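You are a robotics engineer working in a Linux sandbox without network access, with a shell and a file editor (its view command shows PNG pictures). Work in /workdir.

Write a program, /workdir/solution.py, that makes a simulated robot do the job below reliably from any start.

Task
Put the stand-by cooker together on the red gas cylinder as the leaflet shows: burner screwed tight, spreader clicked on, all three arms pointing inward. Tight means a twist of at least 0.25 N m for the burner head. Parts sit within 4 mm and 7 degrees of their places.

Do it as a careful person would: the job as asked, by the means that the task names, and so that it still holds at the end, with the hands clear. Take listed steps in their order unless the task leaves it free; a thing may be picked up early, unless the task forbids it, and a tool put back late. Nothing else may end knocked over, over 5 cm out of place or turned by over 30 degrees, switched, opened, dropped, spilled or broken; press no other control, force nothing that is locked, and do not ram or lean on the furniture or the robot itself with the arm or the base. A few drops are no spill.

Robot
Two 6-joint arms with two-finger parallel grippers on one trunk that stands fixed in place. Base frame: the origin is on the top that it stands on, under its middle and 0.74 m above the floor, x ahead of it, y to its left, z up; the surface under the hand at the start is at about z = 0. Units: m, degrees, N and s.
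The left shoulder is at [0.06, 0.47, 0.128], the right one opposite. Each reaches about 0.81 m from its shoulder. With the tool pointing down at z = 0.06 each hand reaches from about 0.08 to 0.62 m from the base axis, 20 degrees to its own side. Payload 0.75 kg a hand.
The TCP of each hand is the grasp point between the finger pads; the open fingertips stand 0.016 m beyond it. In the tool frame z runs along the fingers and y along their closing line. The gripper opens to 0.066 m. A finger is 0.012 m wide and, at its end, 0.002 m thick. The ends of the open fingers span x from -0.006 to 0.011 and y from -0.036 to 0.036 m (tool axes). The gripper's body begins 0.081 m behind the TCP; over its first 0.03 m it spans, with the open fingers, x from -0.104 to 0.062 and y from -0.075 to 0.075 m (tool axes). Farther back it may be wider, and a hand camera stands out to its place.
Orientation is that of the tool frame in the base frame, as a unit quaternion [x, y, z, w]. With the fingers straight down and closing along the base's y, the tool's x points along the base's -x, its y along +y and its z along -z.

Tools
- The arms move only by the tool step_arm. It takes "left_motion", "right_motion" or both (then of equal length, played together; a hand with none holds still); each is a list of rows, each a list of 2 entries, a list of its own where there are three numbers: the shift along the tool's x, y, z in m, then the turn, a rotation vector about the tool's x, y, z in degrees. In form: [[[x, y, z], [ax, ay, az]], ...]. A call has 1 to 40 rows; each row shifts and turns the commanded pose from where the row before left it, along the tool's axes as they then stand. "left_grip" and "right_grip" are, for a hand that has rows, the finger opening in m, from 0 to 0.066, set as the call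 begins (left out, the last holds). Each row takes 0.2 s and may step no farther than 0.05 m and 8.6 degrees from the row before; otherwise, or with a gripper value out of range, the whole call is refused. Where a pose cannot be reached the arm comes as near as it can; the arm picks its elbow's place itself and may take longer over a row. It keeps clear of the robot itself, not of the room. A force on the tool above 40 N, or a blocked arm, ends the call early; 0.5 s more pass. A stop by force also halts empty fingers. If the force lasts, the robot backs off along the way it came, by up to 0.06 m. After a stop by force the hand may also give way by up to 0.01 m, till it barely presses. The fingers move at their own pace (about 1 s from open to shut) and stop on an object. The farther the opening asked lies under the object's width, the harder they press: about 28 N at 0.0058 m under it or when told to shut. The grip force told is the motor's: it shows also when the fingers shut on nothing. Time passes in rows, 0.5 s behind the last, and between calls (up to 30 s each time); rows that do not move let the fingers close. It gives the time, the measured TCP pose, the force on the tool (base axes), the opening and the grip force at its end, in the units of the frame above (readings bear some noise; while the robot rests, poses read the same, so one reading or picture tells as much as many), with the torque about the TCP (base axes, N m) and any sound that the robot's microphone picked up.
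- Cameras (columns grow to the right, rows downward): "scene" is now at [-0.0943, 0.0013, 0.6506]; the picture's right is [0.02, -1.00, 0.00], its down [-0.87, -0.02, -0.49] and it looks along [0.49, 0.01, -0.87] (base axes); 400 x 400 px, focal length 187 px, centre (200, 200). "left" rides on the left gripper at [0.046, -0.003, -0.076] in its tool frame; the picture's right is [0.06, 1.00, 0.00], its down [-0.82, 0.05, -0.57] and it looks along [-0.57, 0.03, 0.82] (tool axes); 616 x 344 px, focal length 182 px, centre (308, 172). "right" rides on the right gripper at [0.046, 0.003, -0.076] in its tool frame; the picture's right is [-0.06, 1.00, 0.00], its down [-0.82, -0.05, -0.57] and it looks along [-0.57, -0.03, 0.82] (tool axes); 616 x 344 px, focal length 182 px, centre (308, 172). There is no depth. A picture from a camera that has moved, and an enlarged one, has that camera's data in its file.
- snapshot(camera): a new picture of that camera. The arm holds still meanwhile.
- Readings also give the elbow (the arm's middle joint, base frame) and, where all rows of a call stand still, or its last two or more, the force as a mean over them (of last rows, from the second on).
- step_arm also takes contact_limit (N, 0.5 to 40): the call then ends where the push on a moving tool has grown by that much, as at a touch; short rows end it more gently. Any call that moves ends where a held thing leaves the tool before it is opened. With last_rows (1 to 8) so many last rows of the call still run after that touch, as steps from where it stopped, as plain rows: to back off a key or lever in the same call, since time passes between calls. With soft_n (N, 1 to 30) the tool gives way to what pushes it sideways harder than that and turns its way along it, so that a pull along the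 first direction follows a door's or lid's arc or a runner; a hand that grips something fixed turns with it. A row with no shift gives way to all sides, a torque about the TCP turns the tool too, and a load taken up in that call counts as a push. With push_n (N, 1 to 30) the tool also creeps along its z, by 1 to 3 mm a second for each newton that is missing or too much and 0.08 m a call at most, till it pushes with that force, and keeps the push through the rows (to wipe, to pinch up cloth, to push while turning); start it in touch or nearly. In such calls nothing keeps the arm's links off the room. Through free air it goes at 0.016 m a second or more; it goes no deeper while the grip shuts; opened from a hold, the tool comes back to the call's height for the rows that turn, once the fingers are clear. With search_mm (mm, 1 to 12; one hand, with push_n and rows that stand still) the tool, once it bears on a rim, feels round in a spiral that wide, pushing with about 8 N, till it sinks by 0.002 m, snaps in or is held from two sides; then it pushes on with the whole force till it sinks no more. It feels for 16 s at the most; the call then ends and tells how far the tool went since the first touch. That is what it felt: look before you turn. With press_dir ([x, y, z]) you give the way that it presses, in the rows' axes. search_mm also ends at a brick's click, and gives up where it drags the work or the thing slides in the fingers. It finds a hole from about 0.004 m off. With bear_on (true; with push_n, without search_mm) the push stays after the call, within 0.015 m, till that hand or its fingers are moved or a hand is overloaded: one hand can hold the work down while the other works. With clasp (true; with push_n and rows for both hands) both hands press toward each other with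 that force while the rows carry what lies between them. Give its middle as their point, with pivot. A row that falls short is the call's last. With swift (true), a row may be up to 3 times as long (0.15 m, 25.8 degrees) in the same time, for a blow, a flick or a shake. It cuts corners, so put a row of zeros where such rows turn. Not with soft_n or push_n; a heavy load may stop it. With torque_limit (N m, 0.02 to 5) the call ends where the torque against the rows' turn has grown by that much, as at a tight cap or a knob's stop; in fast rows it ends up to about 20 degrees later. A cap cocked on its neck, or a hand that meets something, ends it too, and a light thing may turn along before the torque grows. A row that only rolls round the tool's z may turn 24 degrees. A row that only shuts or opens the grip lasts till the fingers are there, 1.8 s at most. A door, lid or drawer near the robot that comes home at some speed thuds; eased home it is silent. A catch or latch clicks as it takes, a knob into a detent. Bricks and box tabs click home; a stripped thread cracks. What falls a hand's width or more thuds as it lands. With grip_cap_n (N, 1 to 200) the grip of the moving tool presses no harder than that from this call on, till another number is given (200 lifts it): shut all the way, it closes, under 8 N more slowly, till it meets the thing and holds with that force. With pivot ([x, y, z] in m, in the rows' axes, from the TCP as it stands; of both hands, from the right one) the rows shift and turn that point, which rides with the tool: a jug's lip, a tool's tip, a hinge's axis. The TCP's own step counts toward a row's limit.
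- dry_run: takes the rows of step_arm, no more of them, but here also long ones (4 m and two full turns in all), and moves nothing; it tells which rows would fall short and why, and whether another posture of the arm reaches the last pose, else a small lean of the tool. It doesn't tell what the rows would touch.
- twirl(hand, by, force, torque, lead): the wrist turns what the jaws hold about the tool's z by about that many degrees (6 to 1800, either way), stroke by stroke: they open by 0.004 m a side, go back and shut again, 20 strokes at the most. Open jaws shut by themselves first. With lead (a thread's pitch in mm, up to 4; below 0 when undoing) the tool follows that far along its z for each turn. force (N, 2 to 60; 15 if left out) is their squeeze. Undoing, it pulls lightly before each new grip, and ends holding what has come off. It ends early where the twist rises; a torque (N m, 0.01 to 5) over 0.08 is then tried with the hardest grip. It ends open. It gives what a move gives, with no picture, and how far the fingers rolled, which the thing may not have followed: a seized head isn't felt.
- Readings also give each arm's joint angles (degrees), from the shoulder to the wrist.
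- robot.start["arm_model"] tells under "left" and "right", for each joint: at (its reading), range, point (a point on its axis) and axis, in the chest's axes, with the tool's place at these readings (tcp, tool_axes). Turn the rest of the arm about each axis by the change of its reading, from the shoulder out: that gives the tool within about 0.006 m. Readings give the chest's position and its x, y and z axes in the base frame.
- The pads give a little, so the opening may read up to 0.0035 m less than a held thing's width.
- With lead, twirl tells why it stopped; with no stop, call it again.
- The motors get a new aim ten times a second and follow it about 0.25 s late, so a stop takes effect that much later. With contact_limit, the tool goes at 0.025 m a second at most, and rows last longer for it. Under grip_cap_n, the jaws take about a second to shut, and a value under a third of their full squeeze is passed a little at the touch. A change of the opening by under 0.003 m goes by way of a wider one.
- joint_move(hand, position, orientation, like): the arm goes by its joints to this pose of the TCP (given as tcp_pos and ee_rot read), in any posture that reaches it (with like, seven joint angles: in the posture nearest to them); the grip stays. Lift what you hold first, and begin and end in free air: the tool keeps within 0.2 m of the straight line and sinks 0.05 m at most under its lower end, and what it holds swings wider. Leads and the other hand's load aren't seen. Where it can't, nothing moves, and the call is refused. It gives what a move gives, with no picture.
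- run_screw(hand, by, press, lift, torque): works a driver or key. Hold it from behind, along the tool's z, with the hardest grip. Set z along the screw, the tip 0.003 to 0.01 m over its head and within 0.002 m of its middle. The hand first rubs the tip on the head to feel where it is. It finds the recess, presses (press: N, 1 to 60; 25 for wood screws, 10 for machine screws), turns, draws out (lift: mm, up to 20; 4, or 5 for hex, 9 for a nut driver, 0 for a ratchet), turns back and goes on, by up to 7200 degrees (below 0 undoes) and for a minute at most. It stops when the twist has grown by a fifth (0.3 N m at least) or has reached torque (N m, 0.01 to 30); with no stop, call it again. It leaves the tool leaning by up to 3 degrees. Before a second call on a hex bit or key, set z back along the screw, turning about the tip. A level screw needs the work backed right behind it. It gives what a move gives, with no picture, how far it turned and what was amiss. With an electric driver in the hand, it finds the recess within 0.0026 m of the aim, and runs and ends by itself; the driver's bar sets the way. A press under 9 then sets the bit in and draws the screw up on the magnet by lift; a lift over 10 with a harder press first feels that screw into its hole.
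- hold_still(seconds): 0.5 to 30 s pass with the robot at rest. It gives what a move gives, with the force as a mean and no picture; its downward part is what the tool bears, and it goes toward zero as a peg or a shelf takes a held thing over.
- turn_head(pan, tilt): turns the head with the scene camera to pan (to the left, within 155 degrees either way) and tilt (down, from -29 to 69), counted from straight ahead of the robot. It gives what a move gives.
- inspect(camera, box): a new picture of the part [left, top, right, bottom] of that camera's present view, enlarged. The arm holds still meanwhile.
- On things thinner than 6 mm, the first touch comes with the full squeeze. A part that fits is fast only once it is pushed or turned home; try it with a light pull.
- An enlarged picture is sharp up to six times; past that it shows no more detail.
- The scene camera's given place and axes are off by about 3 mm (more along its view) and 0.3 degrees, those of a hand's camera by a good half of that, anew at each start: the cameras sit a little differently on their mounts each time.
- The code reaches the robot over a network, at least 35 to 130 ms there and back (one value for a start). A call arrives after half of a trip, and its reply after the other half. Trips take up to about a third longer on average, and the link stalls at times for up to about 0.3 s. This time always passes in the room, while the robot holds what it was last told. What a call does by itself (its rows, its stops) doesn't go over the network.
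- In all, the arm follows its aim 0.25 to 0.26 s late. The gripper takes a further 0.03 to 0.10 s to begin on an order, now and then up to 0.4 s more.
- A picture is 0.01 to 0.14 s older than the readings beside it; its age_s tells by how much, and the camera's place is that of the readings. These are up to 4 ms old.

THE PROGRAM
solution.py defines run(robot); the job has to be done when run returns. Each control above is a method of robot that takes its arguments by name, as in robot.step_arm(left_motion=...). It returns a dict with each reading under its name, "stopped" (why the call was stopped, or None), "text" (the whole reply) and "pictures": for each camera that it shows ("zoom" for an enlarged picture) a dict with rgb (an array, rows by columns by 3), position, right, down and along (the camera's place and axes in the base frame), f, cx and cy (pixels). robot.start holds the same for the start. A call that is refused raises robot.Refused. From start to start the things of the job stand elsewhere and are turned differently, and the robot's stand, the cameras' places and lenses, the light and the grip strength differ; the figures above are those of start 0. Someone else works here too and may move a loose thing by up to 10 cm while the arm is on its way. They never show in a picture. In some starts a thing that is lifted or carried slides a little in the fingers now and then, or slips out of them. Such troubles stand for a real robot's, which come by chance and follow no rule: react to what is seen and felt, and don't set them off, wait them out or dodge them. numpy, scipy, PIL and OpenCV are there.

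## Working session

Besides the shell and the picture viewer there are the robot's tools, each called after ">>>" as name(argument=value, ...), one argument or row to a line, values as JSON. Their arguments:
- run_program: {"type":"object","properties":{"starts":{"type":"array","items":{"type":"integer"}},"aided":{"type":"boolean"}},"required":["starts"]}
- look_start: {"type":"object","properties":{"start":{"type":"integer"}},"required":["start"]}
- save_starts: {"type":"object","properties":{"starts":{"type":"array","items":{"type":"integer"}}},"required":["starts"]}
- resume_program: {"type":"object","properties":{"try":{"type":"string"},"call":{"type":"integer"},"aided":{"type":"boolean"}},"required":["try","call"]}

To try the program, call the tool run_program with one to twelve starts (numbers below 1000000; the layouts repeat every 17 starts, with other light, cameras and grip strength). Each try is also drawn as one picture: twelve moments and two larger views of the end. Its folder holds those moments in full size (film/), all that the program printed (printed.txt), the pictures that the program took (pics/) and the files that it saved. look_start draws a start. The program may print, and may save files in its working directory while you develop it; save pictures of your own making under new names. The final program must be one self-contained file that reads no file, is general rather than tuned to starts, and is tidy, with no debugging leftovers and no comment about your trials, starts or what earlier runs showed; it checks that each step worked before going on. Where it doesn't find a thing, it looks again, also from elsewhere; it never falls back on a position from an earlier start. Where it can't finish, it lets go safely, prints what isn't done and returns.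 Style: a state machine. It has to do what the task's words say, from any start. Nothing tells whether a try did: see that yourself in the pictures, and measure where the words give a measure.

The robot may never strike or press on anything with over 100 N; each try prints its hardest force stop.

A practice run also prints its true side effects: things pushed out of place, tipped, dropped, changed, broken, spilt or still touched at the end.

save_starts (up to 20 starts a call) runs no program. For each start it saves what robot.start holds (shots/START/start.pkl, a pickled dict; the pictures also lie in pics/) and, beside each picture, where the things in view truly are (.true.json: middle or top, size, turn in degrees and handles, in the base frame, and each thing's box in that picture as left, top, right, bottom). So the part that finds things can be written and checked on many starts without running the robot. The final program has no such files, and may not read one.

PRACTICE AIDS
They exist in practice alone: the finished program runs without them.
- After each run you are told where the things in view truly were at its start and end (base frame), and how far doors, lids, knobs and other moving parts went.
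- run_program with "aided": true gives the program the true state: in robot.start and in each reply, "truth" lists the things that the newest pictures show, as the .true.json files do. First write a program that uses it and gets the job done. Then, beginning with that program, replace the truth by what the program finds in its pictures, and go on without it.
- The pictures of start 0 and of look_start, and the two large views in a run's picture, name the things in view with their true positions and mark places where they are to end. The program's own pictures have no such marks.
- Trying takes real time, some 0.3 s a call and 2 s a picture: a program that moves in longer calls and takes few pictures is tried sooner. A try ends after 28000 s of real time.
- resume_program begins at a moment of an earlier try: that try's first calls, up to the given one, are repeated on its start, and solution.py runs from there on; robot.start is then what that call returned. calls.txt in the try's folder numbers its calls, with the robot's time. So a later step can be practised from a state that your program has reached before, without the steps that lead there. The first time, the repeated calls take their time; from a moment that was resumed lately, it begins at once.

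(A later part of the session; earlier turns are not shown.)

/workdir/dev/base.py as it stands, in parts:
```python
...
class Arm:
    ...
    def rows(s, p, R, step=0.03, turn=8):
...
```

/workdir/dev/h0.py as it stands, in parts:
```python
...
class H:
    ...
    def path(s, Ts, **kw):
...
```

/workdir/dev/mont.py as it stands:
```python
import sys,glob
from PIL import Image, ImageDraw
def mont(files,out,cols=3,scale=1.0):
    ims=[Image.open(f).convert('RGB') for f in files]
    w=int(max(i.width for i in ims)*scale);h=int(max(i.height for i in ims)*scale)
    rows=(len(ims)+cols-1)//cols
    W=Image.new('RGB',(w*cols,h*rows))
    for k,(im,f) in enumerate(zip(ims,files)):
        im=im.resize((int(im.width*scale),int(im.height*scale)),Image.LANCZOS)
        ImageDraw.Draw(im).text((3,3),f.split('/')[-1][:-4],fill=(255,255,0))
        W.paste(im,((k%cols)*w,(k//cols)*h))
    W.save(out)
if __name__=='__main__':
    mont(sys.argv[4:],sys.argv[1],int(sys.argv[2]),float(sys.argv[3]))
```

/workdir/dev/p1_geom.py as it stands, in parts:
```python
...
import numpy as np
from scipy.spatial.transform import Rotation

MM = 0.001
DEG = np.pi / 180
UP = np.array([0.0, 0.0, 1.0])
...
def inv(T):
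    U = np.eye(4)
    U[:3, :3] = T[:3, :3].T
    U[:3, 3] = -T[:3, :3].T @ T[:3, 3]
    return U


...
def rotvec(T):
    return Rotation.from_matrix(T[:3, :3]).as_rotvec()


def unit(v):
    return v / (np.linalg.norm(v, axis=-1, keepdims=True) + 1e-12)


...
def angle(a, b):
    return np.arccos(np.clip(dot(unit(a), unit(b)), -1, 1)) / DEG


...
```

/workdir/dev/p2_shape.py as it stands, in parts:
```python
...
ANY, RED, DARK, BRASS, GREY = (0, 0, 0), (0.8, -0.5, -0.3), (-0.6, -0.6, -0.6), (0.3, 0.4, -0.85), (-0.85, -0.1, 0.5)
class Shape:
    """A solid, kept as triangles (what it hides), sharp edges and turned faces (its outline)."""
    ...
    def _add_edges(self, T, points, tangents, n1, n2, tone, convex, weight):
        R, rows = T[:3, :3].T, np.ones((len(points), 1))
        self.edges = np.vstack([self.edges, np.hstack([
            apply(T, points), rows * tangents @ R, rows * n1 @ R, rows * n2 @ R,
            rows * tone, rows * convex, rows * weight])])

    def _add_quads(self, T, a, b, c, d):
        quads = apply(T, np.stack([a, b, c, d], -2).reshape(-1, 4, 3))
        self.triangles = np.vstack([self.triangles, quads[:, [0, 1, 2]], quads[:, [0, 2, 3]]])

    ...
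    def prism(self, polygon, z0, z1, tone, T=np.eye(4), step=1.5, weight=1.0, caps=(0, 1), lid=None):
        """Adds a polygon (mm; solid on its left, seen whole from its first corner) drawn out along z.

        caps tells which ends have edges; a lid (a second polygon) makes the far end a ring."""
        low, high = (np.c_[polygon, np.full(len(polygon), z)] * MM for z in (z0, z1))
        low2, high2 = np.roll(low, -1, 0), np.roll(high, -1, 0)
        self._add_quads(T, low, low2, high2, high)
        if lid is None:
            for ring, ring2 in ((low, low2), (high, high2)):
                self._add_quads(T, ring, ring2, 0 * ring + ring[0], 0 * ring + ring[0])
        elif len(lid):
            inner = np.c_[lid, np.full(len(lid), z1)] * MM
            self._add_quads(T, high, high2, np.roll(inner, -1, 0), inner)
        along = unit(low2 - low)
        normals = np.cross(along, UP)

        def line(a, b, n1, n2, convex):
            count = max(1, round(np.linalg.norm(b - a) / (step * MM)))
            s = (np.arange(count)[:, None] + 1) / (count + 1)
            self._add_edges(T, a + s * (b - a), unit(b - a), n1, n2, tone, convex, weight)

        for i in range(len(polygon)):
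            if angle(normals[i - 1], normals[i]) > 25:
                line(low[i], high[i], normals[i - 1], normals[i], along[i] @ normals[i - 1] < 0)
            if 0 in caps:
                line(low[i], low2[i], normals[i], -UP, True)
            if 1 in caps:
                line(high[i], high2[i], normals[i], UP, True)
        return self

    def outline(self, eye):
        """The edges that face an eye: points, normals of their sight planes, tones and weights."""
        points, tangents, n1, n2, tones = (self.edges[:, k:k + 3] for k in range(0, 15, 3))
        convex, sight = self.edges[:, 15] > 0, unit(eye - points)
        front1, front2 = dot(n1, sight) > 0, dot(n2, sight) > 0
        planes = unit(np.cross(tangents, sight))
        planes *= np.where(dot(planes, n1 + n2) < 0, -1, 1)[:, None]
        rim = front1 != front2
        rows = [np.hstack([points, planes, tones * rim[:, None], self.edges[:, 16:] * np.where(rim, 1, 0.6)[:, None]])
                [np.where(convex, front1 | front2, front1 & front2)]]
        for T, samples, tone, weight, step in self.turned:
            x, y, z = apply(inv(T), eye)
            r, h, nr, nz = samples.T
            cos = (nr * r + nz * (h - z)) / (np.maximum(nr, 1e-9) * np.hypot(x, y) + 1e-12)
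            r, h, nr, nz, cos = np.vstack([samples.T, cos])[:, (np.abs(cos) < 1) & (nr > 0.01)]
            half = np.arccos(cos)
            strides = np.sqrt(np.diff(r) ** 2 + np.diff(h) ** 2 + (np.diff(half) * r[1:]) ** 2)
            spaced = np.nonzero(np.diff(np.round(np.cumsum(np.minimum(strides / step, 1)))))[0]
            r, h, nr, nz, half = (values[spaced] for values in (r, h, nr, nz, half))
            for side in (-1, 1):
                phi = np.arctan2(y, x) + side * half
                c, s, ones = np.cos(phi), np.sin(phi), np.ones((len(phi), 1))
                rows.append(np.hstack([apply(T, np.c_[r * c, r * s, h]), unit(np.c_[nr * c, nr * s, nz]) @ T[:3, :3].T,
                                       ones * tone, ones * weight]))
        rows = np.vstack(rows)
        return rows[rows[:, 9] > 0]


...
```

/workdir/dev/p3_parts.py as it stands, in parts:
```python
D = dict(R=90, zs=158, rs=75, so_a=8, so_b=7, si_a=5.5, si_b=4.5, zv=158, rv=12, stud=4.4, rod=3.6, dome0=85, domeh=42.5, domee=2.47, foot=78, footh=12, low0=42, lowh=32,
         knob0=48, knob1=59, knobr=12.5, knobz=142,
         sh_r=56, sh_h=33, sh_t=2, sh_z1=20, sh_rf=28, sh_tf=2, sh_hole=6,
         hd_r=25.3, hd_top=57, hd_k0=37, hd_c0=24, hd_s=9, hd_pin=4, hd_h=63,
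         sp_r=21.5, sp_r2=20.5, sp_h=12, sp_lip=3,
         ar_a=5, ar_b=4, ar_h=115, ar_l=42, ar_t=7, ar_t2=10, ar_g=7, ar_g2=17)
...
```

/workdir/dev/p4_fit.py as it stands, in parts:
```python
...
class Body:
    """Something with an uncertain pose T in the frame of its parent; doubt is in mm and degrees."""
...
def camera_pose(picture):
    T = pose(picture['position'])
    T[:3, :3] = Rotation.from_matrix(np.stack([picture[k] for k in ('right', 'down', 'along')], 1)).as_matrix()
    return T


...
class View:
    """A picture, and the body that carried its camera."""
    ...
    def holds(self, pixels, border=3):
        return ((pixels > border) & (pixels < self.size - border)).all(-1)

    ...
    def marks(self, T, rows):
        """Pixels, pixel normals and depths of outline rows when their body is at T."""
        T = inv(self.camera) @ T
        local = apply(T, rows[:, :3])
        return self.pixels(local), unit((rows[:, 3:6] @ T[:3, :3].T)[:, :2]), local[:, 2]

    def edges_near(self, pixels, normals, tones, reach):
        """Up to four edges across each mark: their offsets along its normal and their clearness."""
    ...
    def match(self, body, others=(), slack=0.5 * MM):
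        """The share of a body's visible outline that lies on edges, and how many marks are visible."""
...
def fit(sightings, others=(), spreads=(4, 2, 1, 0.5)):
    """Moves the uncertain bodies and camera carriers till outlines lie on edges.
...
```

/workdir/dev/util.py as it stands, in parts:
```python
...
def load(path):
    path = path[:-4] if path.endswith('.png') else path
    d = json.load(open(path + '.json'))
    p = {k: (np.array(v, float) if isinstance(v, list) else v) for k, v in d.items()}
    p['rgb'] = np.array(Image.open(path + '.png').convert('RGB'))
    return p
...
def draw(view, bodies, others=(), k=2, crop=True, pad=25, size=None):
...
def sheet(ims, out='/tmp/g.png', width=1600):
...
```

View /workdir/start0/pics/000_scene.png

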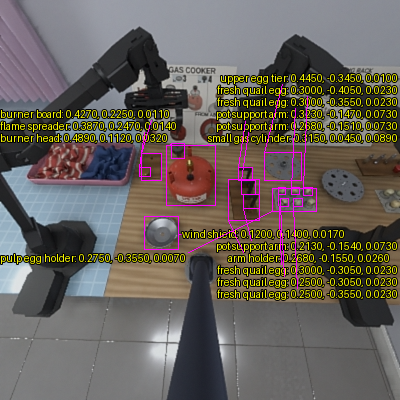

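```bash
cd /workdir; ls runs/005_start0/pics runs/008_start0/pics runs/003_start0/pics runs/007_start0/pics; cat shots/0/pics/*scene*.true.json | head -c 3000; cat runs/008_start0/log.txt | head -80
```

```text
runs/003_start0/pics:
000_left.json
000_left.png
000_right.json
000_right.png
000_scene.json
000_scene.png
005_scene.json
005_scene.png
006_zoom.json
006_zoom.png
007_zoom.json
007_zoom.png
008_zoom.json
008_zoom.png
009_zoom.json
009_zoom.png
010_zoom.json
010_zoom.png
011_zoom.json
011_zoom.png
012_zoom.json
012_zoom.png
013_zoom.json
013_zoom.png
014_zoom.json
014_zoom.png
015_zoom.json
015_zoom.png
016_zoom.json
016_zoom.png

runs/005_start0/pics:
000_left.json
000_left.png
000_right.json
000_right.png
000_scene.json
000_scene.png
005_left.json
005_left.png
006_zoom.json
006_zoom.png
007_zoom.json
007_zoom.png
008_scene.json
008_scene.png
009_zoom.json
009_zoom.png
011_left.json
011_left.png
012_zoom.json
012_zoom.png
013_zoom.json
013_zoom.png
014_zoom.json
014_zoom.png
015_zoom.json
015_zoom.png
019_left.json
019_left.png
020_zoom.json
020_zoom.png
023_left.json
023_left.png
024_zoom.json
024_zoom.png
028_left.json
028_left.png
029_zoom.json
029_zoom.png
033_right.json
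033_right.png
034_zoom.json
034_zoom.png
038_right.json
038_right.png
039_zoom.json
039_zoom.png
041_right.json
041_right.png
042_zoom.json
042_zoom.png
043_zoom.json
043_zoom.png

runs/007_start0/pics:
000_left.json
000_left.png
000_right.json
000_right.png
000_scene.json
000_scene.png
005_left.json
005_left.png
006_zoom.json
006_zoom.png
008_left.json
008_left.png
009_zoom.json
009_zoom.png
012_left.json
012_left.png
013_zoom.json
013_zoom.png
015_left.json
015_left.png
016_zoom.json
016_zoom.png

runs/008_start0/pics:
000_left.json
000_left.png
000_right.json
000_right.png
000_scene.json
000_scene.png
080_right.json
080_right.png
081_zoom.json
081_zoom.png
082_left.json
082_left.png
086_right.json
086_right.png
087_zoom.json
087_zoom.png
088_left.json
088_left.png
{"time_s": 0.0, "things": [{"name": "small gas cylinder", "centre": [0.315, 0.045, 0.089], "size": [0.177, 0.177, 0.178], "yaw": -86.0, "tilt": 0, "foot_top_z": [0.0, 0.178], "box": [166, 145, 215, 205]}, {"name": "wind shield", "centre": [0.12, 0.14, 0.017], "size": [0.112, 0.112, 0.033], "yaw": 137.0, "tilt": 0, "foot_top_z": [0.0, 0.033], "box": [144, 216, 178, 249]}, {"name": "pot support arm", "centre": [0.213, -0.154, 0.073], "size": [0.047, 0.008, 0.115], "yaw": -86.0, "tilt": 1, "foot_top_z": [0.015, 0.131], "box": [243, 194, 259, 208]}, {"name": "pot support arm", "centre": [0.268, -0.151, 0.073], "size": [0.047, 0.008, 0.115], "yaw": -86.0, "tilt": 1, "foot_top_z": [0.015, 0.131], "box": [241, 180, 255, 194]}, {"name": "pot support arm", "centre": [0.323, -0.147, 0.073], "size": [0.047, 0.008, 0.115], "yaw": -86.0, "tilt": 1, "foot_top_z": [0.015, 0.131], "box": [238, 167, 252, 180]}, {"name": "burner head", "centre": [0.489, 0.112, 0.032], "size": [0.052, 0.051, 0.063], "yaw": -152.0, "tilt": 0, "foot_top_z":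 [0.0, 0.063], "box": [171, 143, 184, 158]}, {"name": "flame spreader", "centre": [0.387, 0.247, 0.014], "size": [0.044, 0.043, 0.012], "yaw": 72.0, "tilt": 0, "foot_top_z": [0.008, 0.02], "box": [139, 167, 150, 176]}, {"name": "arm holder", "centre": [0.268, -0.155, 0.026], "size": [0.09, 0.17, 0.052], "yaw": -86.0, "tilt": 0, "foot_top_z": [0.0, 0.052], "box": [228, 179, 259, 220]}, {"name": "fresh quail egg", "centre": [0.3, -0.305, 0.023], "size": [0.034, 0.027, 0.027], "yaw": 139.0, "tilt": 90, "foot_top_z": [0.006, 0.04], "box": [278, 187, 285, 194]}, {"name": "fresh quail egg", "centre": [0.25, -0.305, 0.023], "size": [0.034, 0.027, 0.027], "yaw": 127.0, "tilt": 90, "foot_top_z": [0.006, 0.04], "box": [280, 198, 288, 206]}, {"name": "burner board", "centre": [0.427, 0.225, 0.011], "size": [0.08, 0.14, 0.022], "yaw": -84.0, "tilt": 0, "foot_top_z": [0.0, 0.022], "box": [141, 153, 161, 180]}, {"name": "fresh quail egg", "centre": [0.3, -0.355, 0.023], "size": [0.034, 0.027, 0.027], "yaw": -177.0, "tilt": 90, "foot_top_z": [0.006, 0.04], "box": [291, 187, 299, 194]}, {"name": "fresh quail egg", "centre": [0.25, -0.355, 0.023], "size": [0.034, 0.027, 0.027], "yaw": 49.0, "tilt": 90, "foot_top_z": [0.006, 0.04], "box": [293, 198, 302, 206]}, {"name": "pulp egg holder", "centre": [0.275, -0.355, 0.007], "size": [0.15, 0.1, 0.014], "yaw": -90.0, "tilt": 0, "foot_top_z": [0.0, 0.014], "box": [272, 188, 316, 211]}, {"name": "fresh quail egg", "centre": [0.3, -0.405, 0.023], "size": [0.034, 0.027, 0.027], "yaw": -147.0, "tilt": 90, "foot_top_z": [0.006, 0.04], "box": [303, 187, 312, 195]}, {"name": "upper egg tier", "centre": [0.445, -0.345, 0.01], "size": [0.156, 0.154, 0.02], "yaw": -90.0, "tilt": 0, "foot_top_z": [0.0, 0.02], "box": [264, 152, 301, 180]}]}dither 1.5 1 [-0.04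 -0.05  0.57 -0.09 -0.09  0.06]
dither 1.5 2 [ 0.04  0.26 -0.28  0.03  0.25  0.29]
dither 1.0 1 [-0.01  0.25  0.02  0.01  0.1   0.09]
dither 1.0 2 [-0.1  -0.03  0.39  0.16 -0.28 -0.13]
dither 0.7 1 [ 0.06  0.13  0.21 -0.05  0.19  0.06]
dither 0.7 2 [-0.17  0.02  0.13  0.1   0.08 -0.08]
jm [-0.06  0.26 -0.18 -0.19 -0.08 -0.08] 34.6
  then [-0.05  0.31 -0.12 -0.24 -0.03 -0.06] 35.8
jm [0.09 1.43 0.94 0.04 0.46 0.48] 36.8
  then [ 0.15  1.37  0.81 -0.16  0.49  0.44] 38.0
jm [-0.09  0.1   0.08 -0.2  -0.32 -0.49] 38.9
  then [-0.02  0.05  0.27 -0.29 -0.31 -0.26] 40.1
t: 40.1
left_tcp_pos: [0.2954, 0.1192, 0.2411]
left_ee_rot: [0.498, 0.859, -0.062, 0.1]
left_ft_force: [1.3, -1.0, 2.3]
left_mean force: [0.48, -0.8, 2.76]
left_moment: [-0.09, -0.16, 0.01]
left_width: 0.0659
left_gripper_force: 0.1
left_joint angles: [55.4, 3.3, 0.0, 84.6, 1.5, 78.8, -4.9]
left_elbow: [0.1004, 0.4078, 0.4226]
right_tcp_pos: [0.2011, -0.4582, 0.3275]
right_ee_rot: [0.002, 1.0, 0.009, 0.01]
right_ft_force: [0.6, 1.5, 0.3]
right_mean force: [0.82, 0.3, 0.21]
right_moment: [-0.02, 0.0, -0.03]
right_width: 0.0662
right_gripper_force: 0.0
right_joint angles: [3.4, -37.5, 0.0, 102.8, 1.0, 113.5, 4.0]
right_elbow: [-0.0738, -0.4786, 0.4033]
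left joints allow a turn about the tool's z of: [170.0, -180.0]
chest position: [0.0, -0.0001, 0.128]
chest axes: [[1.0, 0.0, 0.0], [0.0, 1.0, 0.0], [0.0, 0.0, 1.0]]
head pan, tilt: [1.2, 60.8]
above [0.2393 0.2708 0.0394] [0.1, -0.3, 2.6]
0.0380 [0.2388 0.2709 0.0379] [-0.1, -0.6, 2.1] [0.17, 0.11, 0.01] None
0.0360 [0.2392 0.2704 0.0361] [0.9, -1.1, 2.9] [0.12, 0.16, -0.02] None
0.0340 [0.2393 0.2703 0.0346] [1.2, -0.6, 2.8] [0.19, 0.14, 0.02] None
0.0320 [0.2397 0.2701 0.032 ] [1.1, -0.2, 3.7] [0.15, 0.12, 0.01] None
0.0300 [0.2396 0.2699 0.0297] [1.1, -2.0, 3.4] [0.16, 0.17, 0.0] None
0.0280 [0.2396 0.2702 0.0275] [0.4, -1.4, 3.2] [0.17, 0.14, 0.02] None
0.0260 [0.2396 0.2701 0.0259] [0.3, -1.3, 3.5] [0.13, 0.11, 0.02] None
0.0240 [0.2398 0.2701 0.0232] [0.6, -0.9, 4.0] [0.17, 0.15, 0.03] None
0.0220 [0.2396 0.2707 0.0213] [-0.3, -1.5, 3.0] [0.14, 0.16, 0.02] None
0.0200 [0.24   0.27   0.0196] [1.4, -1.6, 2.7] [0.16, 0.11, -0.01] None
0.0180 [0.2403 0.2698 0.0176] [0.1, -0.9, 4.4] [0.15, 0.09, -0.02] None
0.0160 [0.2401 0.2704 0.0159] [0.4, -1.2, 2.9] [0.15, 0.14, -0.01] None
0.0140 [0.2401 0.2704 0.0156] [-0.3, 2.4, 10.0] [0.41, -0.04, 0.07] None
0.0120 [0.2404 0.2703 0.0155] [-2.0, 0.8, 20.8] [0.72, -0.18, 0.2] None
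0.0100 [0.2406 0.2703 0.0155] [-4.8, 4.5, 28.5] [0.97, -0.34, 0.29] None
0.0080 [0.2407 0.2697 0.0154] [-1.2, 0.0, 3.7] [0.05, -0.23, 0.06] stopped in row 1 (left hand): the force on the tool passed its limit at 46 N (the readings are from after the stop); the commanded pose is now the measured one
0.0060 [0.2407 0.2697 0.0155] [-1.4, 0.9, 5.5] [0.25, 0.08, 0.07] None
0.0040 [0.2409 0.2696 0.0154] [-4.9, 3.1, 14.8] [0.53, -0.04, 0.21] None
[0.241  0.269  0.0369] t: 61.8
left_tcp_pos: [0.241, 0.269, 0.0369]
left_ee_rot: [0.488, 0.873, 0.001, 0.0]
left_ft_force: [2.7, -2.0, -4.5]
left_moment: [-0.18, -0.1, 0.03]
left_width: 0.0661
left_gripper_force: 0.1
left_joint angles: [48.1, -3.3, 0.0, 133.6, -0.2, 49.8, -10.2]
lef stopped in row 5 (left hand): the force on the tool changed by as much as was asked; the commanded pose now lies on the row's line, as far along as the tool got
[0.241  0.2691 0.037 ] [2.8, -2.9, -2.8]
back [-0.0005  0.0008  0.0013] [3.5, -3.9, -2.3]
[0.241  0.2696 0.0157] t: 66.8
left_tcp_pos: [0.241, 0.2696, 0.0157]
left_ee_rot: [0.501, 0.865, -0.001, 0.005]
left_ft_force: [-1.0, -1.4, 3.6]
left_moment: [0.06, -0.32, 0.02]
left_width: 0.066
left_gripper_force: 0.1
left_joint angles: [48.0, -0.5, 0.0, 135.7, -0.2, 44.2, -12.2]
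 stopped in row 10 (left hand): the force on the tool changed by as much as was asked; the commanded pose now lies on the row's line, as far along as the tool got
[0.2409 0.2697 0.0157] [2.8, -3.4, 1.4]
back [-0.0042  0.0047 -0.0052] [0.0, -0.5, -5.7]
[0.24   0.2705 0.0171] t: 72.2
left_tcp_pos: [0.24, 0.2705, 0.0171]
left_ee_rot: [0.499, 0.867, 0.001, 0.0]
left_ft_force: [0.4, -1.7, 4.1]
```

```bash
cd /workdir; python3 dev/mont.py /tmp/m.png 3 0.85 runs/005_start0/pics/{005_left,006_zoom,007_zoom,011_left,013_zoom,019_left,020_zoom,024_zoom,029_zoom,033_right,034_zoom,039_zoom}.png
```

```text
(no output)
```

View /tmp/m.png

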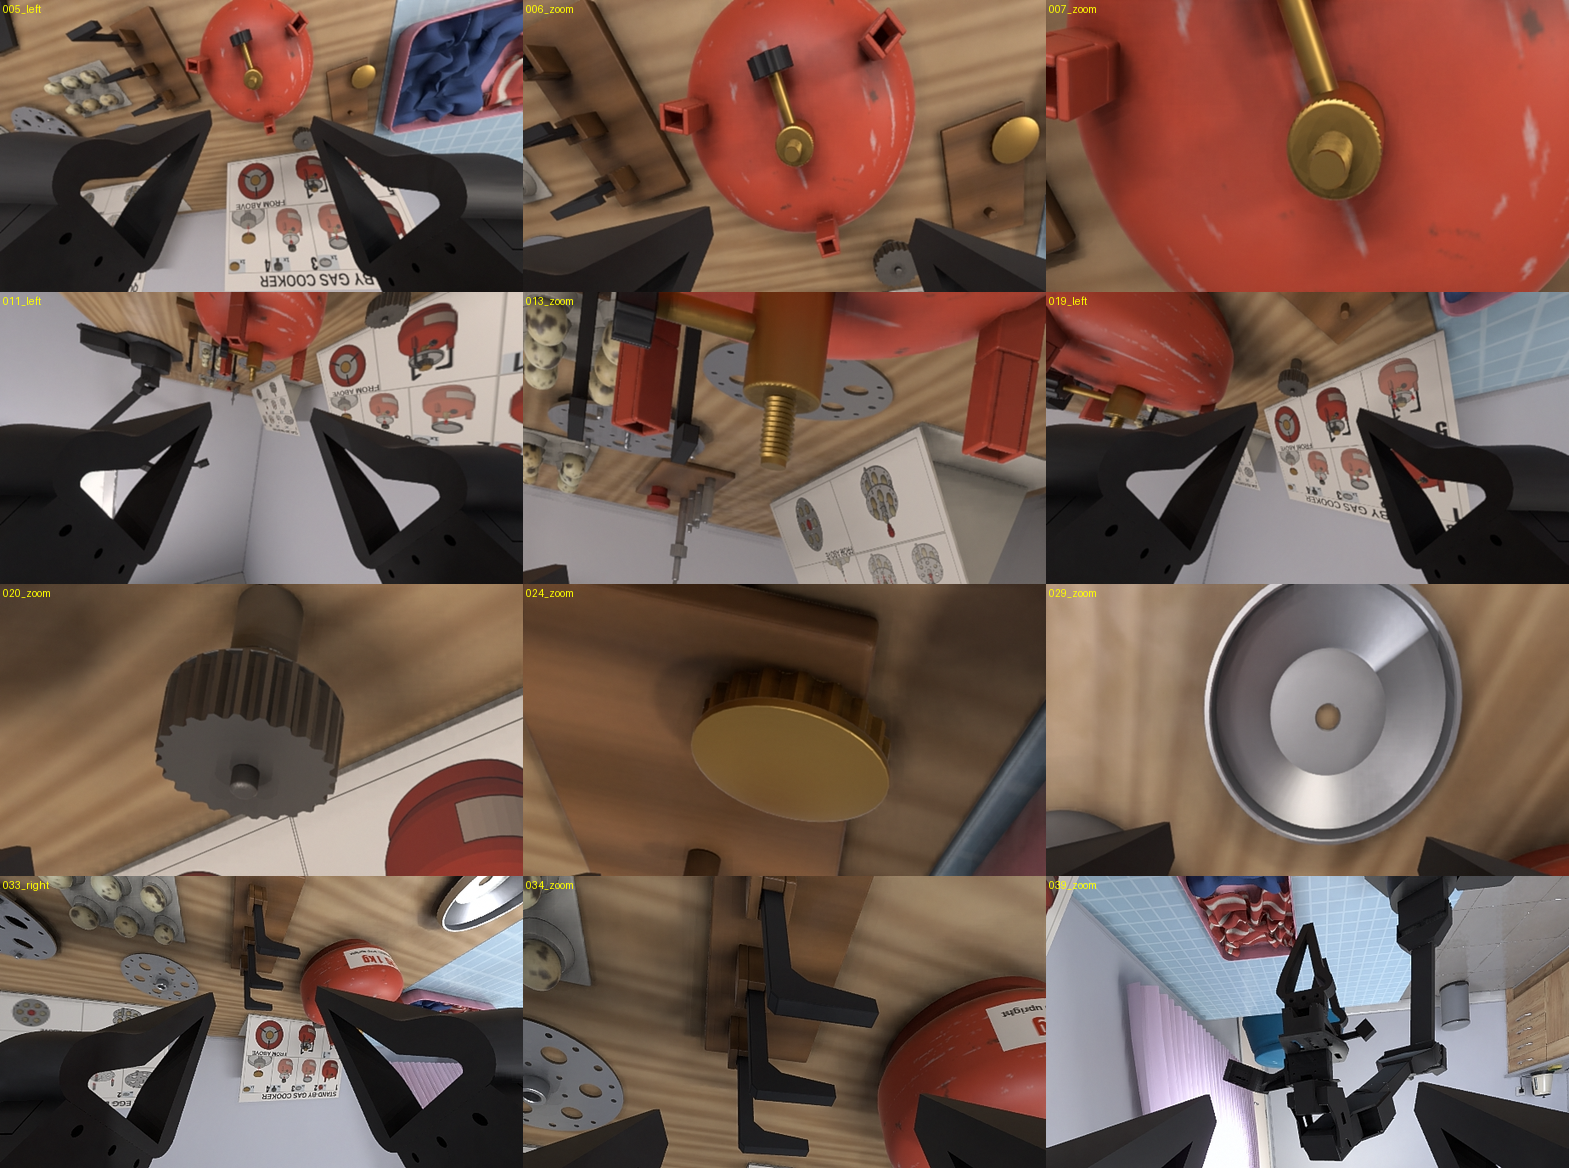

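```bash
cd /workdir; cat > /tmp/a.py <<'E'
import sys; sys.path.insert(0,'dev')
from util import *
ims=[]
for p in ['runs/007_start0/pics/005_left','runs/007_start0/pics/012_left','runs/008_start0/pics/081_zoom','runs/008_start0/pics/087_zoom']:
    im=load(p)['rgb']; im=cv2.resize(im,None,fx=1.3,fy=1.3,interpolation=cv2.INTER_CUBIC)
    ims.append(np.clip((im/255.)**.55*255,0,255).astype(np.uint8))
sheet(ims,'/tmp/g.png',1650)
E
python3 /tmp/a.py
```

```text
(no output)
```

View /tmp/g.png

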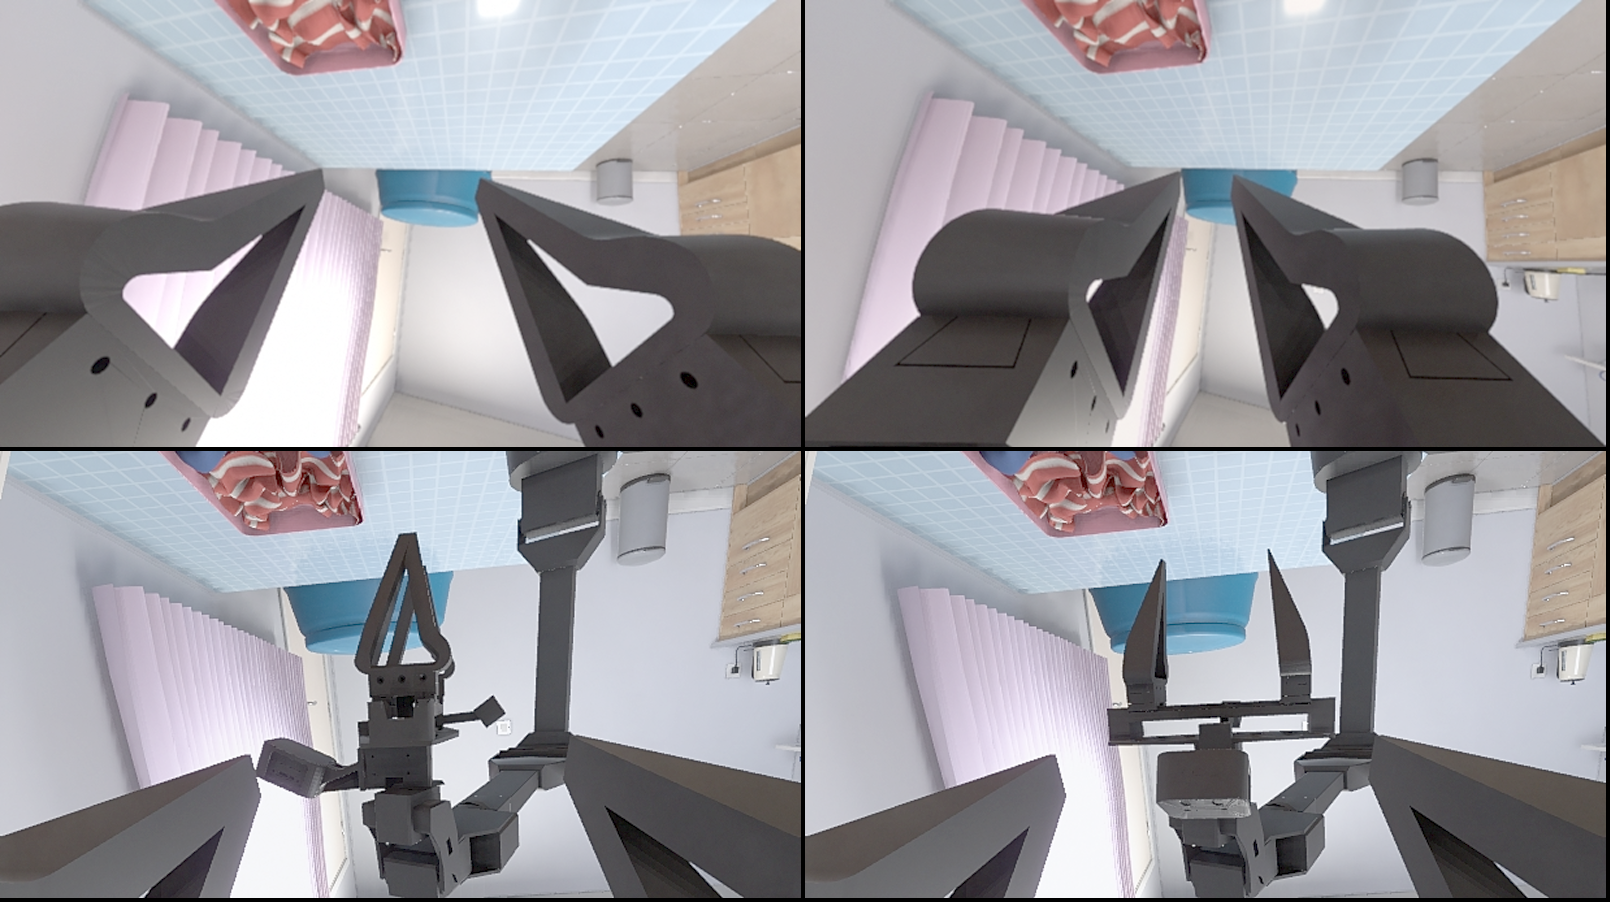

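```bash
cd /workdir; python3 - <<'E'
s=open('dev/p2_shape.py').read()
old=s[s.index("        def line(a, b, n1, n2, convex):"):s.index("    def outline(self, eye):")]
new='''        for i in range(len(polygon)):
            if angle(normals[i - 1], normals[i]) > 25:
                self._add_line(T, low[i], high[i], normals[i - 1], normals[i], tone, along[i] @ normals[i - 1] < 0, weight, step)
            if 0 in caps:
                self._add_line(T, low[i], low2[i], normals[i], -UP, tone, True, weight, step)
            if 1 in caps:
                self._add_line(T, high[i], high2[i], normals[i], UP, tone, True, weight, step)
        return self

    def hull(self, corners, tone, step=1.5, weight=1.0):
        """Adds the convex solid round some corners (mm)."""
        hull = ConvexHull(np.array(corners, float) * MM)
        self.triangles = np.vstack([self.triangles, hull.points[hull.simplices]])
        for i, neighbours in enumerate(hull.neighbors):
            for k, j in enumerate(neighbours):
                n1, n2 = hull.equations[[i, j], :3]
                if i < j and angle(n1, n2) > 25 and weight:
                    a, b = hull.points[np.delete(hull.simplices[i], k)]
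                    self._add_line(np.eye(4), a, b, n1, n2, tone, True, weight, step)
        return self

'''
s=s.replace(old,new)
s=s.replace('''    def _add_quads(self, T, a, b, c, d):''','''    def _add_line(self, T, a, b, n1, n2, tone, convex, weight, step):
        count = max(1, round(np.linalg.norm(b - a) / (step * MM)))
        s = (np.arange(count)[:, None] + 1) / (count + 1)
        self._add_edges(T, a + s * (b - a), unit(b - a), n1, n2, tone, convex, weight)

    def _add_quads(self, T, a, b, c, d):''')
open('dev/p2_shape.py','w').write(s)
s=open('dev/p1_geom.py').read()
s=s.replace("from scipy.spatial.transform","from scipy.spatial import ConvexHull\nfrom scipy.spatial.transform")
open('dev/p1_geom.py','w').write(s)
s=open('dev/p3_parts.py').read()
s=s.replace("knob0=48, knob1=59, knobr=12.5, knobz=142,","knob0=48.5, knob1=60, knobr=12.4, knobz=140.7,\n body=[(0,10),(56,14.4),(68,17.8),(77.5,22.1),(85.8,25.9),(89.6,33.1),(91,42),(90.7,85),(88.9,96.4),(84.4,104.5),(77.5,111.4),(68.2,117.5),(55.9,121.6),(41.4,124.9),(24,126.8),(0,127.5)][1:],\n f_x0=-2,f_x1=6.5,f_t0=2,f_z=16,f_x2=17,f_x3=-22,f_in=4,f_in3=4,f_out=20,f_y=0,")
s+='''
def make_fingers(width, D=D):
    s = Shape()
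    for side in (-1, 1):
        def sided(rows):
            return [(x, side * (y + width / 2 / MM), z) for x, ys, z in rows for y in ys]
        waist = [(D['f_x2'], (D['f_in'], D['f_out']), -37.5), (D['f_x3'], (D['f_in3'], D['f_out']), -37.5)]
        s.hull(sided([(D['f_x0'], (D['f_y'], D['f_t0']), 16), (D['f_x1'], (D['f_y'], D['f_t0']), 16), *waist]), DARK, step=1.0)
        s.hull(sided([(18, (4, 26), -36.5), (-23, (3, 26), -37), (25, (5, 29), -43), (25, (5, 29), -52), (-28, (5, 29), -52), (18, (6, 27), -72), (-22, (6, 27), -72)]), DARK, weight=0)
    return s
'''
open('dev/p3_parts.py','w').write(s)
E
cat > dev/all.py <<'E'
import sys; sys.path.insert(0,'/workdir/dev')
from util import *
from util import grid as gridpic
import glob as _g
for _f in sorted(_g.glob('/workdir/dev/p[0-9]*_*.py')): exec(compile(open(_f).read(),_f,'exec'))
def readpose(r, h):
    T = np.eye(4); T[:3, :3] = Rotation.from_quat(r[h + '_ee_rot']).as_matrix(); T[:3, 3] = r[h + '_tcp_pos']; return T
def start(n): return pickle.load(open(f'/workdir/shots/{n}/start.pkl','rb'))
def tune(make,D,keys,S,sweeps=4,delta=0.5,others=lambda v:(),spreads=(1,.5)):
    for it in range(sweeps):
        for v,b,w in S: b.shape=make(D,b)
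        for v,b,w in S: fit([(v,b)],others(v),spreads=spreads)
        def sc(D):
            t=0;n=0
            for v,b,w in S:
                b.shape=make(D,b); rows=v.outline(b,others(v)); px,nr,dp=v.marks(b.world,rows)
                o,c=v.edges_near(px,nr,rows[:,6:9],4.)
                wt=rows[:,9]*v.holds(px)
                t+=w*((c*np.exp(-.5*(o/np.hypot(.8,.3*MM*v.f/dp)[:,None])**2)).max(1)@wt)/wt.sum(); n+=w
            return t/n
        s0=sc(D)
        for k in keys:
            d=delta
            a,c=sc({**D,k:D[k]-d}),sc({**D,k:D[k]+d})
            den=a+c-2*s0
            x=np.clip((a-c)/(2*den),-2,2) if den<0 else 2*np.sign(c-a)
            s1=sc({**D,k:D[k]+x*d})
            if s1>s0: D[k]+=x*d; s0=s1
        print(round(s0,4),{k:round(float(D[k]),2) for k in keys},flush=True)
    for v,b,w in S: b.shape=make(D,b)
E
cat > /tmp/a.py <<'E'
exec(open('/workdir/dev/all.py').read())
ims=[]
for n in range(0,4):
    s=start(n)
    for h in ('left','right'):
        pic=s['pictures'][h]; mount=inv(readpose(s,h))@camera_pose(pic)
        v=View(pic,Body(None,np.eye(4)),mount); b=Body(make_fingers(s[h+'_width']),np.eye(4),(2,.2))
        print(n,h,mount[:3,3]*1e3,pic['f'],s[h+'_width'])
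        ims.append(draw(v,[b],size=(800,330),pad=10))
sheet(ims,width=1650)
E
python3 /tmp/a.py
```

```text
0 left [ 46.3029  -2.3097 -76.5706] 181.8 0.0659
0 right [ 46.1975   2.6071 -76.6613] 181.8 0.0662
1 left [ 46.6574  -3.5337 -76.2595] 181.8 0.0659
1 right [ 46.3997   2.9115 -76.4782] 181.8 0.0661
2 left [ 46.2095  -2.2235 -76.6584] 181.8 0.0659
2 right [ 46.0938   2.7485 -76.4852] 181.8 0.0659
3 left [ 46.5361  -3.6043 -76.5781] 181.8 0.0659
3 right [ 46.7954   2.7582 -76.565 ] 181.8 0.0661
```

View /tmp/g.png

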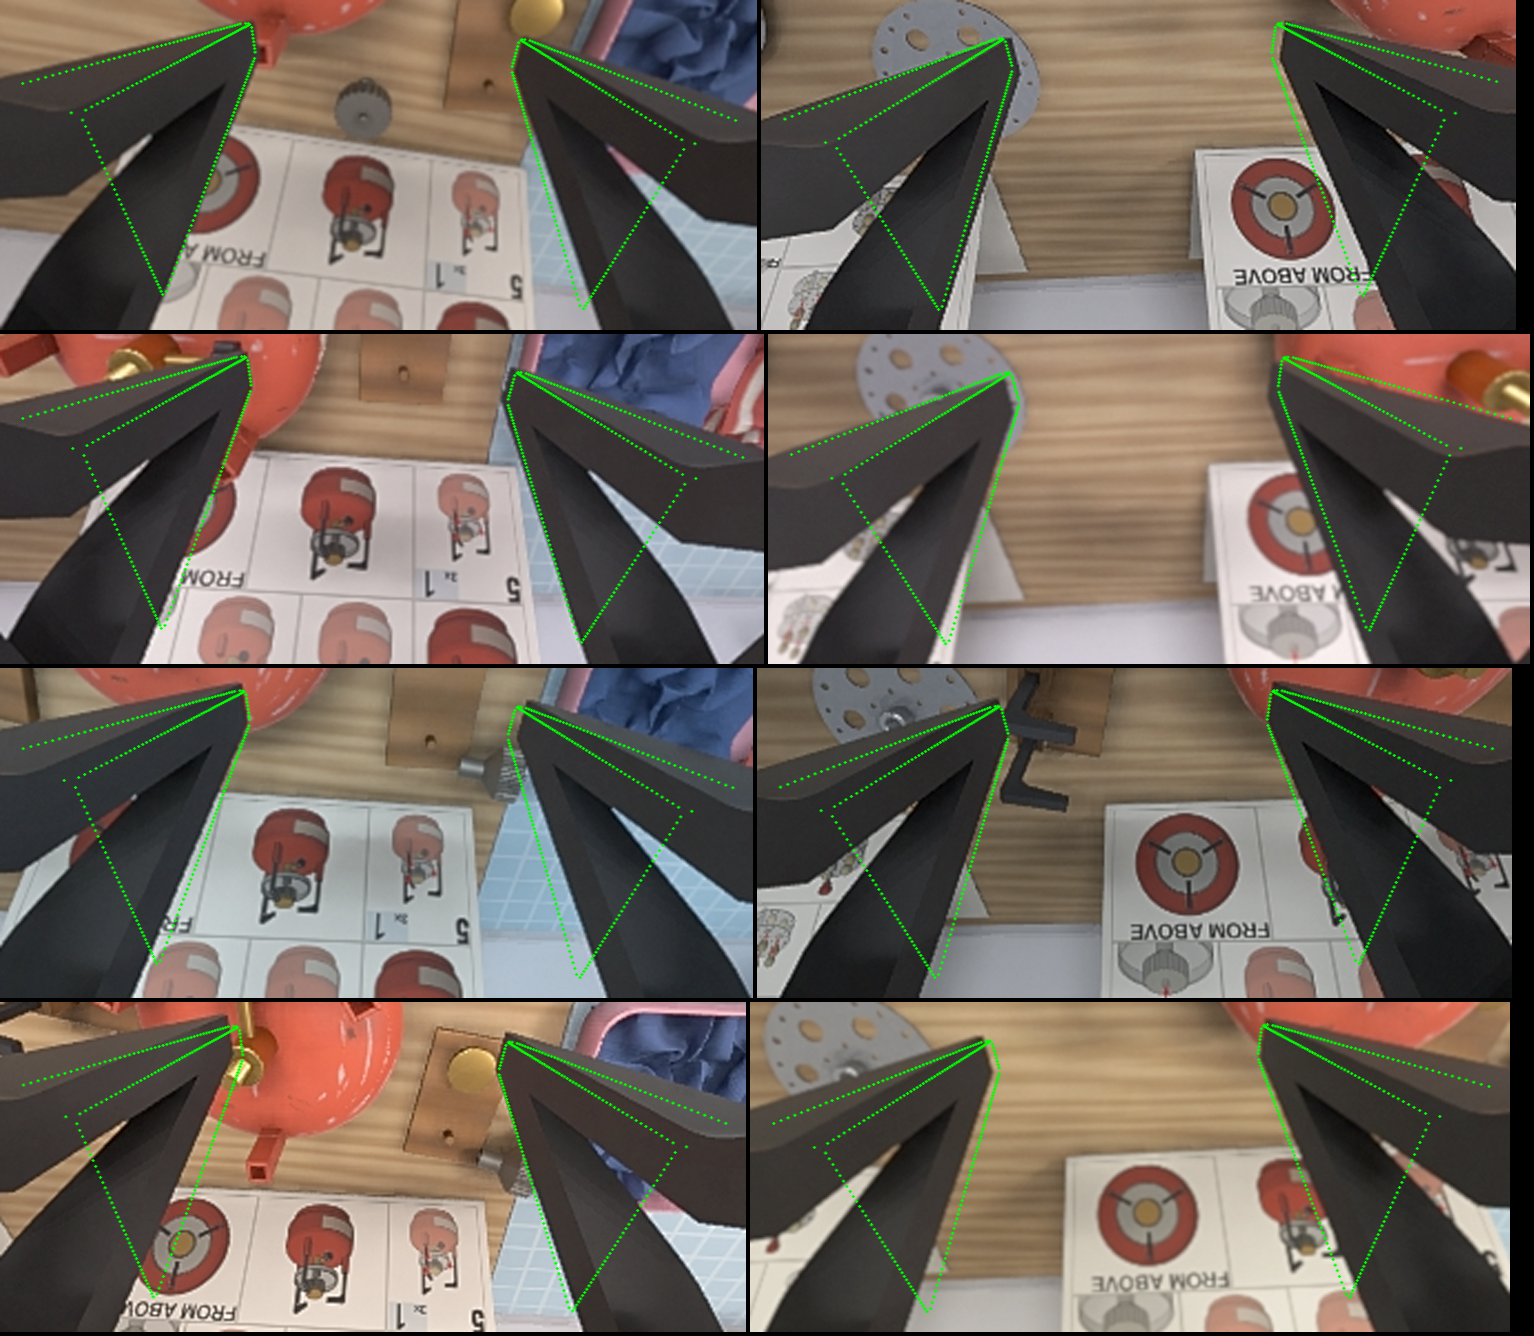

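```bash
cd /workdir; python3 - <<'E'
s=open('dev/p3_parts.py').read()
s=s.replace("DARK, weight=0)\n    return s","DARK, weight=0)\n    s.edges = s.edges[s.edges[:, 2] > -30 * MM]\n    return s")
open('dev/p3_parts.py','w').write(s)
E
cat > /tmp/a.py <<'E'
exec(open('/workdir/dev/all.py').read())
S=[]
for n in range(0,17):
    s=start(n)
    for h in ('left','right'):
        pic=s['pictures'][h]; mount=inv(readpose(s,h))@camera_pose(pic)
        v=View(pic,Body(None,np.eye(4)),mount); b=Body(make_fingers(s[h+'_width']),np.eye(4),(1.5,.15)); b.w=s[h+'_width']
        fit([(v,b)],spreads=(2,1.5,1,.5,.3))
        S.append((v,b,1))
tune(lambda D,b:make_fingers(b.w,D),D,['f_x0','f_x1','f_t0','f_y','f_x2','f_x3','f_in','f_in3','f_out'],S,6,0.4,spreads=(.5,.3))
A=np.array([np.r_[b.T[:3,3]*1e3,rotvec(b.T)/DEG,v.match(b)[0]] for v,b,w in S]); print(A.round(2)); print(A.mean(0),A.std(0))
sheet([draw(v,[b],size=(800,330),pad=10) for v,b,w in S[:6]],width=1650)
E
python3 /tmp/a.py
```

```text
0.7183 {'f_x0': -2.8, 'f_x1': 6.33, 'f_t0': 2.3, 'f_y': 0.13, 'f_x2': 17.2, 'f_x3': -21.2, 'f_in': 3.2, 'f_in3': 4.0, 'f_out': 20.8}
0.7506 {'f_x0': -3.36, 'f_x1': 6.22, 'f_t0': 2.07, 'f_y': 0.25, 'f_x2': 17.38, 'f_x3': -20.69, 'f_in': 3.01, 'f_in3': 4.0, 'f_out': 21.11}
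0.764 {'f_x0': -3.61, 'f_x1': 6.15, 'f_t0': 1.56, 'f_y': 0.3, 'f_x2': 17.53, 'f_x3': -20.49, 'f_in': 2.92, 'f_in3': 3.98, 'f_out': 21.34}
0.7666 {'f_x0': -3.8, 'f_x1': 6.1, 'f_t0': 1.39, 'f_y': 0.34, 'f_x2': 17.58, 'f_x3': -20.3, 'f_in': 2.9, 'f_in3': 3.98, 'f_out': 21.34}
0.7667 {'f_x0': -3.92, 'f_x1': 6.06, 'f_t0': 1.31, 'f_y': 0.37, 'f_x2': 17.6, 'f_x3': -20.2, 'f_in': 2.9, 'f_in3': 3.98, 'f_out': 21.42}
0.7675 {'f_x0': -4.01, 'f_x1': 6.04, 'f_t0': 1.24, 'f_y': 0.4, 'f_x2': 17.6, 'f_x3': -20.2, 'f_in': 2.9, 'f_in3': 4.0, 'f_out': 21.49}
[[ 0.83  0.93  1.17  0.07 -0.   -0.09  0.88]
 [ 0.75  2.11  0.51  0.1  -0.08 -0.1   0.95]
 [ 0.39 -0.63  3.64 -0.03 -0.08  0.05  0.88]
 [-1.14 -2.12  1.63  0.09 -0.12 -0.07  0.92]
 [ 3.69  0.85 -2.75 -0.04  0.01  0.02  0.91]
 [ 2.51  0.12  0.9   0.07 -0.04 -0.11  0.91]
 [ 3.52 -1.71 -0.45 -0.06  0.02  0.12  0.86]
 [ 3.05 -0.46 -2.02  0.07  0.04 -0.08  0.92]
 [-1.4  -2.51  1.83 -0.1  -0.07  0.19  0.89]
 [ 0.79  2.11 -0.13 -0.04 -0.08  0.05  0.95]
 [ 1.1   0.39  2.14 -0.04  0.02  0.11  0.89]
 [ 0.59 -0.5  -0.5  -0.03 -0.09  0.06  0.94]
 [ 3.98  2.55 -3.78 -0.15  0.03  0.17  0.84]
 [-0.06 -0.67 -0.75  0.06  0.05 -0.07  0.89]
 [ 1.19 -1.6   1.72 -0.04 -0.08  0.12  0.91]
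 [ 6.56  0.81 -0.35 -0.02  0.09  0.1   0.93]
 [ 0.81  0.55  2.63  0.05 -0.02 -0.07  0.89]
 [ 2.89  0.2  -1.72  0.1  -0.07 -0.04  0.95]
 [ 1.41 -1.89  0.57  0.01 -0.05  0.06  0.84]
 [ 0.06 -0.51  2.11  0.05 -0.04 -0.01  0.91]
 [ 2.72 -0.38  0.64 -0.07  0.01  0.07  0.92]
 [ 0.61  0.75  1.78  0.01 -0.02 -0.01  0.93]
 [ 2.24  0.6   0.99 -0.01 -0.05 -0.04  0.87]
 [ 3.7  -0.57  0.03  0.04  0.05 -0.1   0.91]
 [-0.84 -1.05  1.43  0.02 -0.1   0.07  0.91]
 [ 0.06 -1.4   1.41  0.11 -0.1  -0.09  0.94]
 [ 3.05  1.38 -0.08 -0.05  0.03 -0.01  0.9 ]
 [ 4.65 -0.22 -1.23  0.02 -0.02 -0.1   0.93]
 [ 2.89  1.24  2.38  0.06 -0.02 -0.06  0.9 ]
 [ 4.25 -0.69  2.7   0.12  0.07 -0.01  0.91]
 [ 5.12  0.17  0.6  -0.03  0.12  0.01  0.91]
 [-0.31 -0.4   2.89  0.06 -0.04 -0.04  0.94]
 [ 3.02  1.02  4.12  0.    0.06  0.03  0.91]
 [ 0.22  0.35  2.63 -0.01 -0.03  0.02  0.94]]
[ 1.8492 -0.0347  0.7847  0.0108 -0.0176  0.0041  0.9079] [1.9037 1.2045 1.7633 0.0633 0.0589 0.0813 0.029 ]
```

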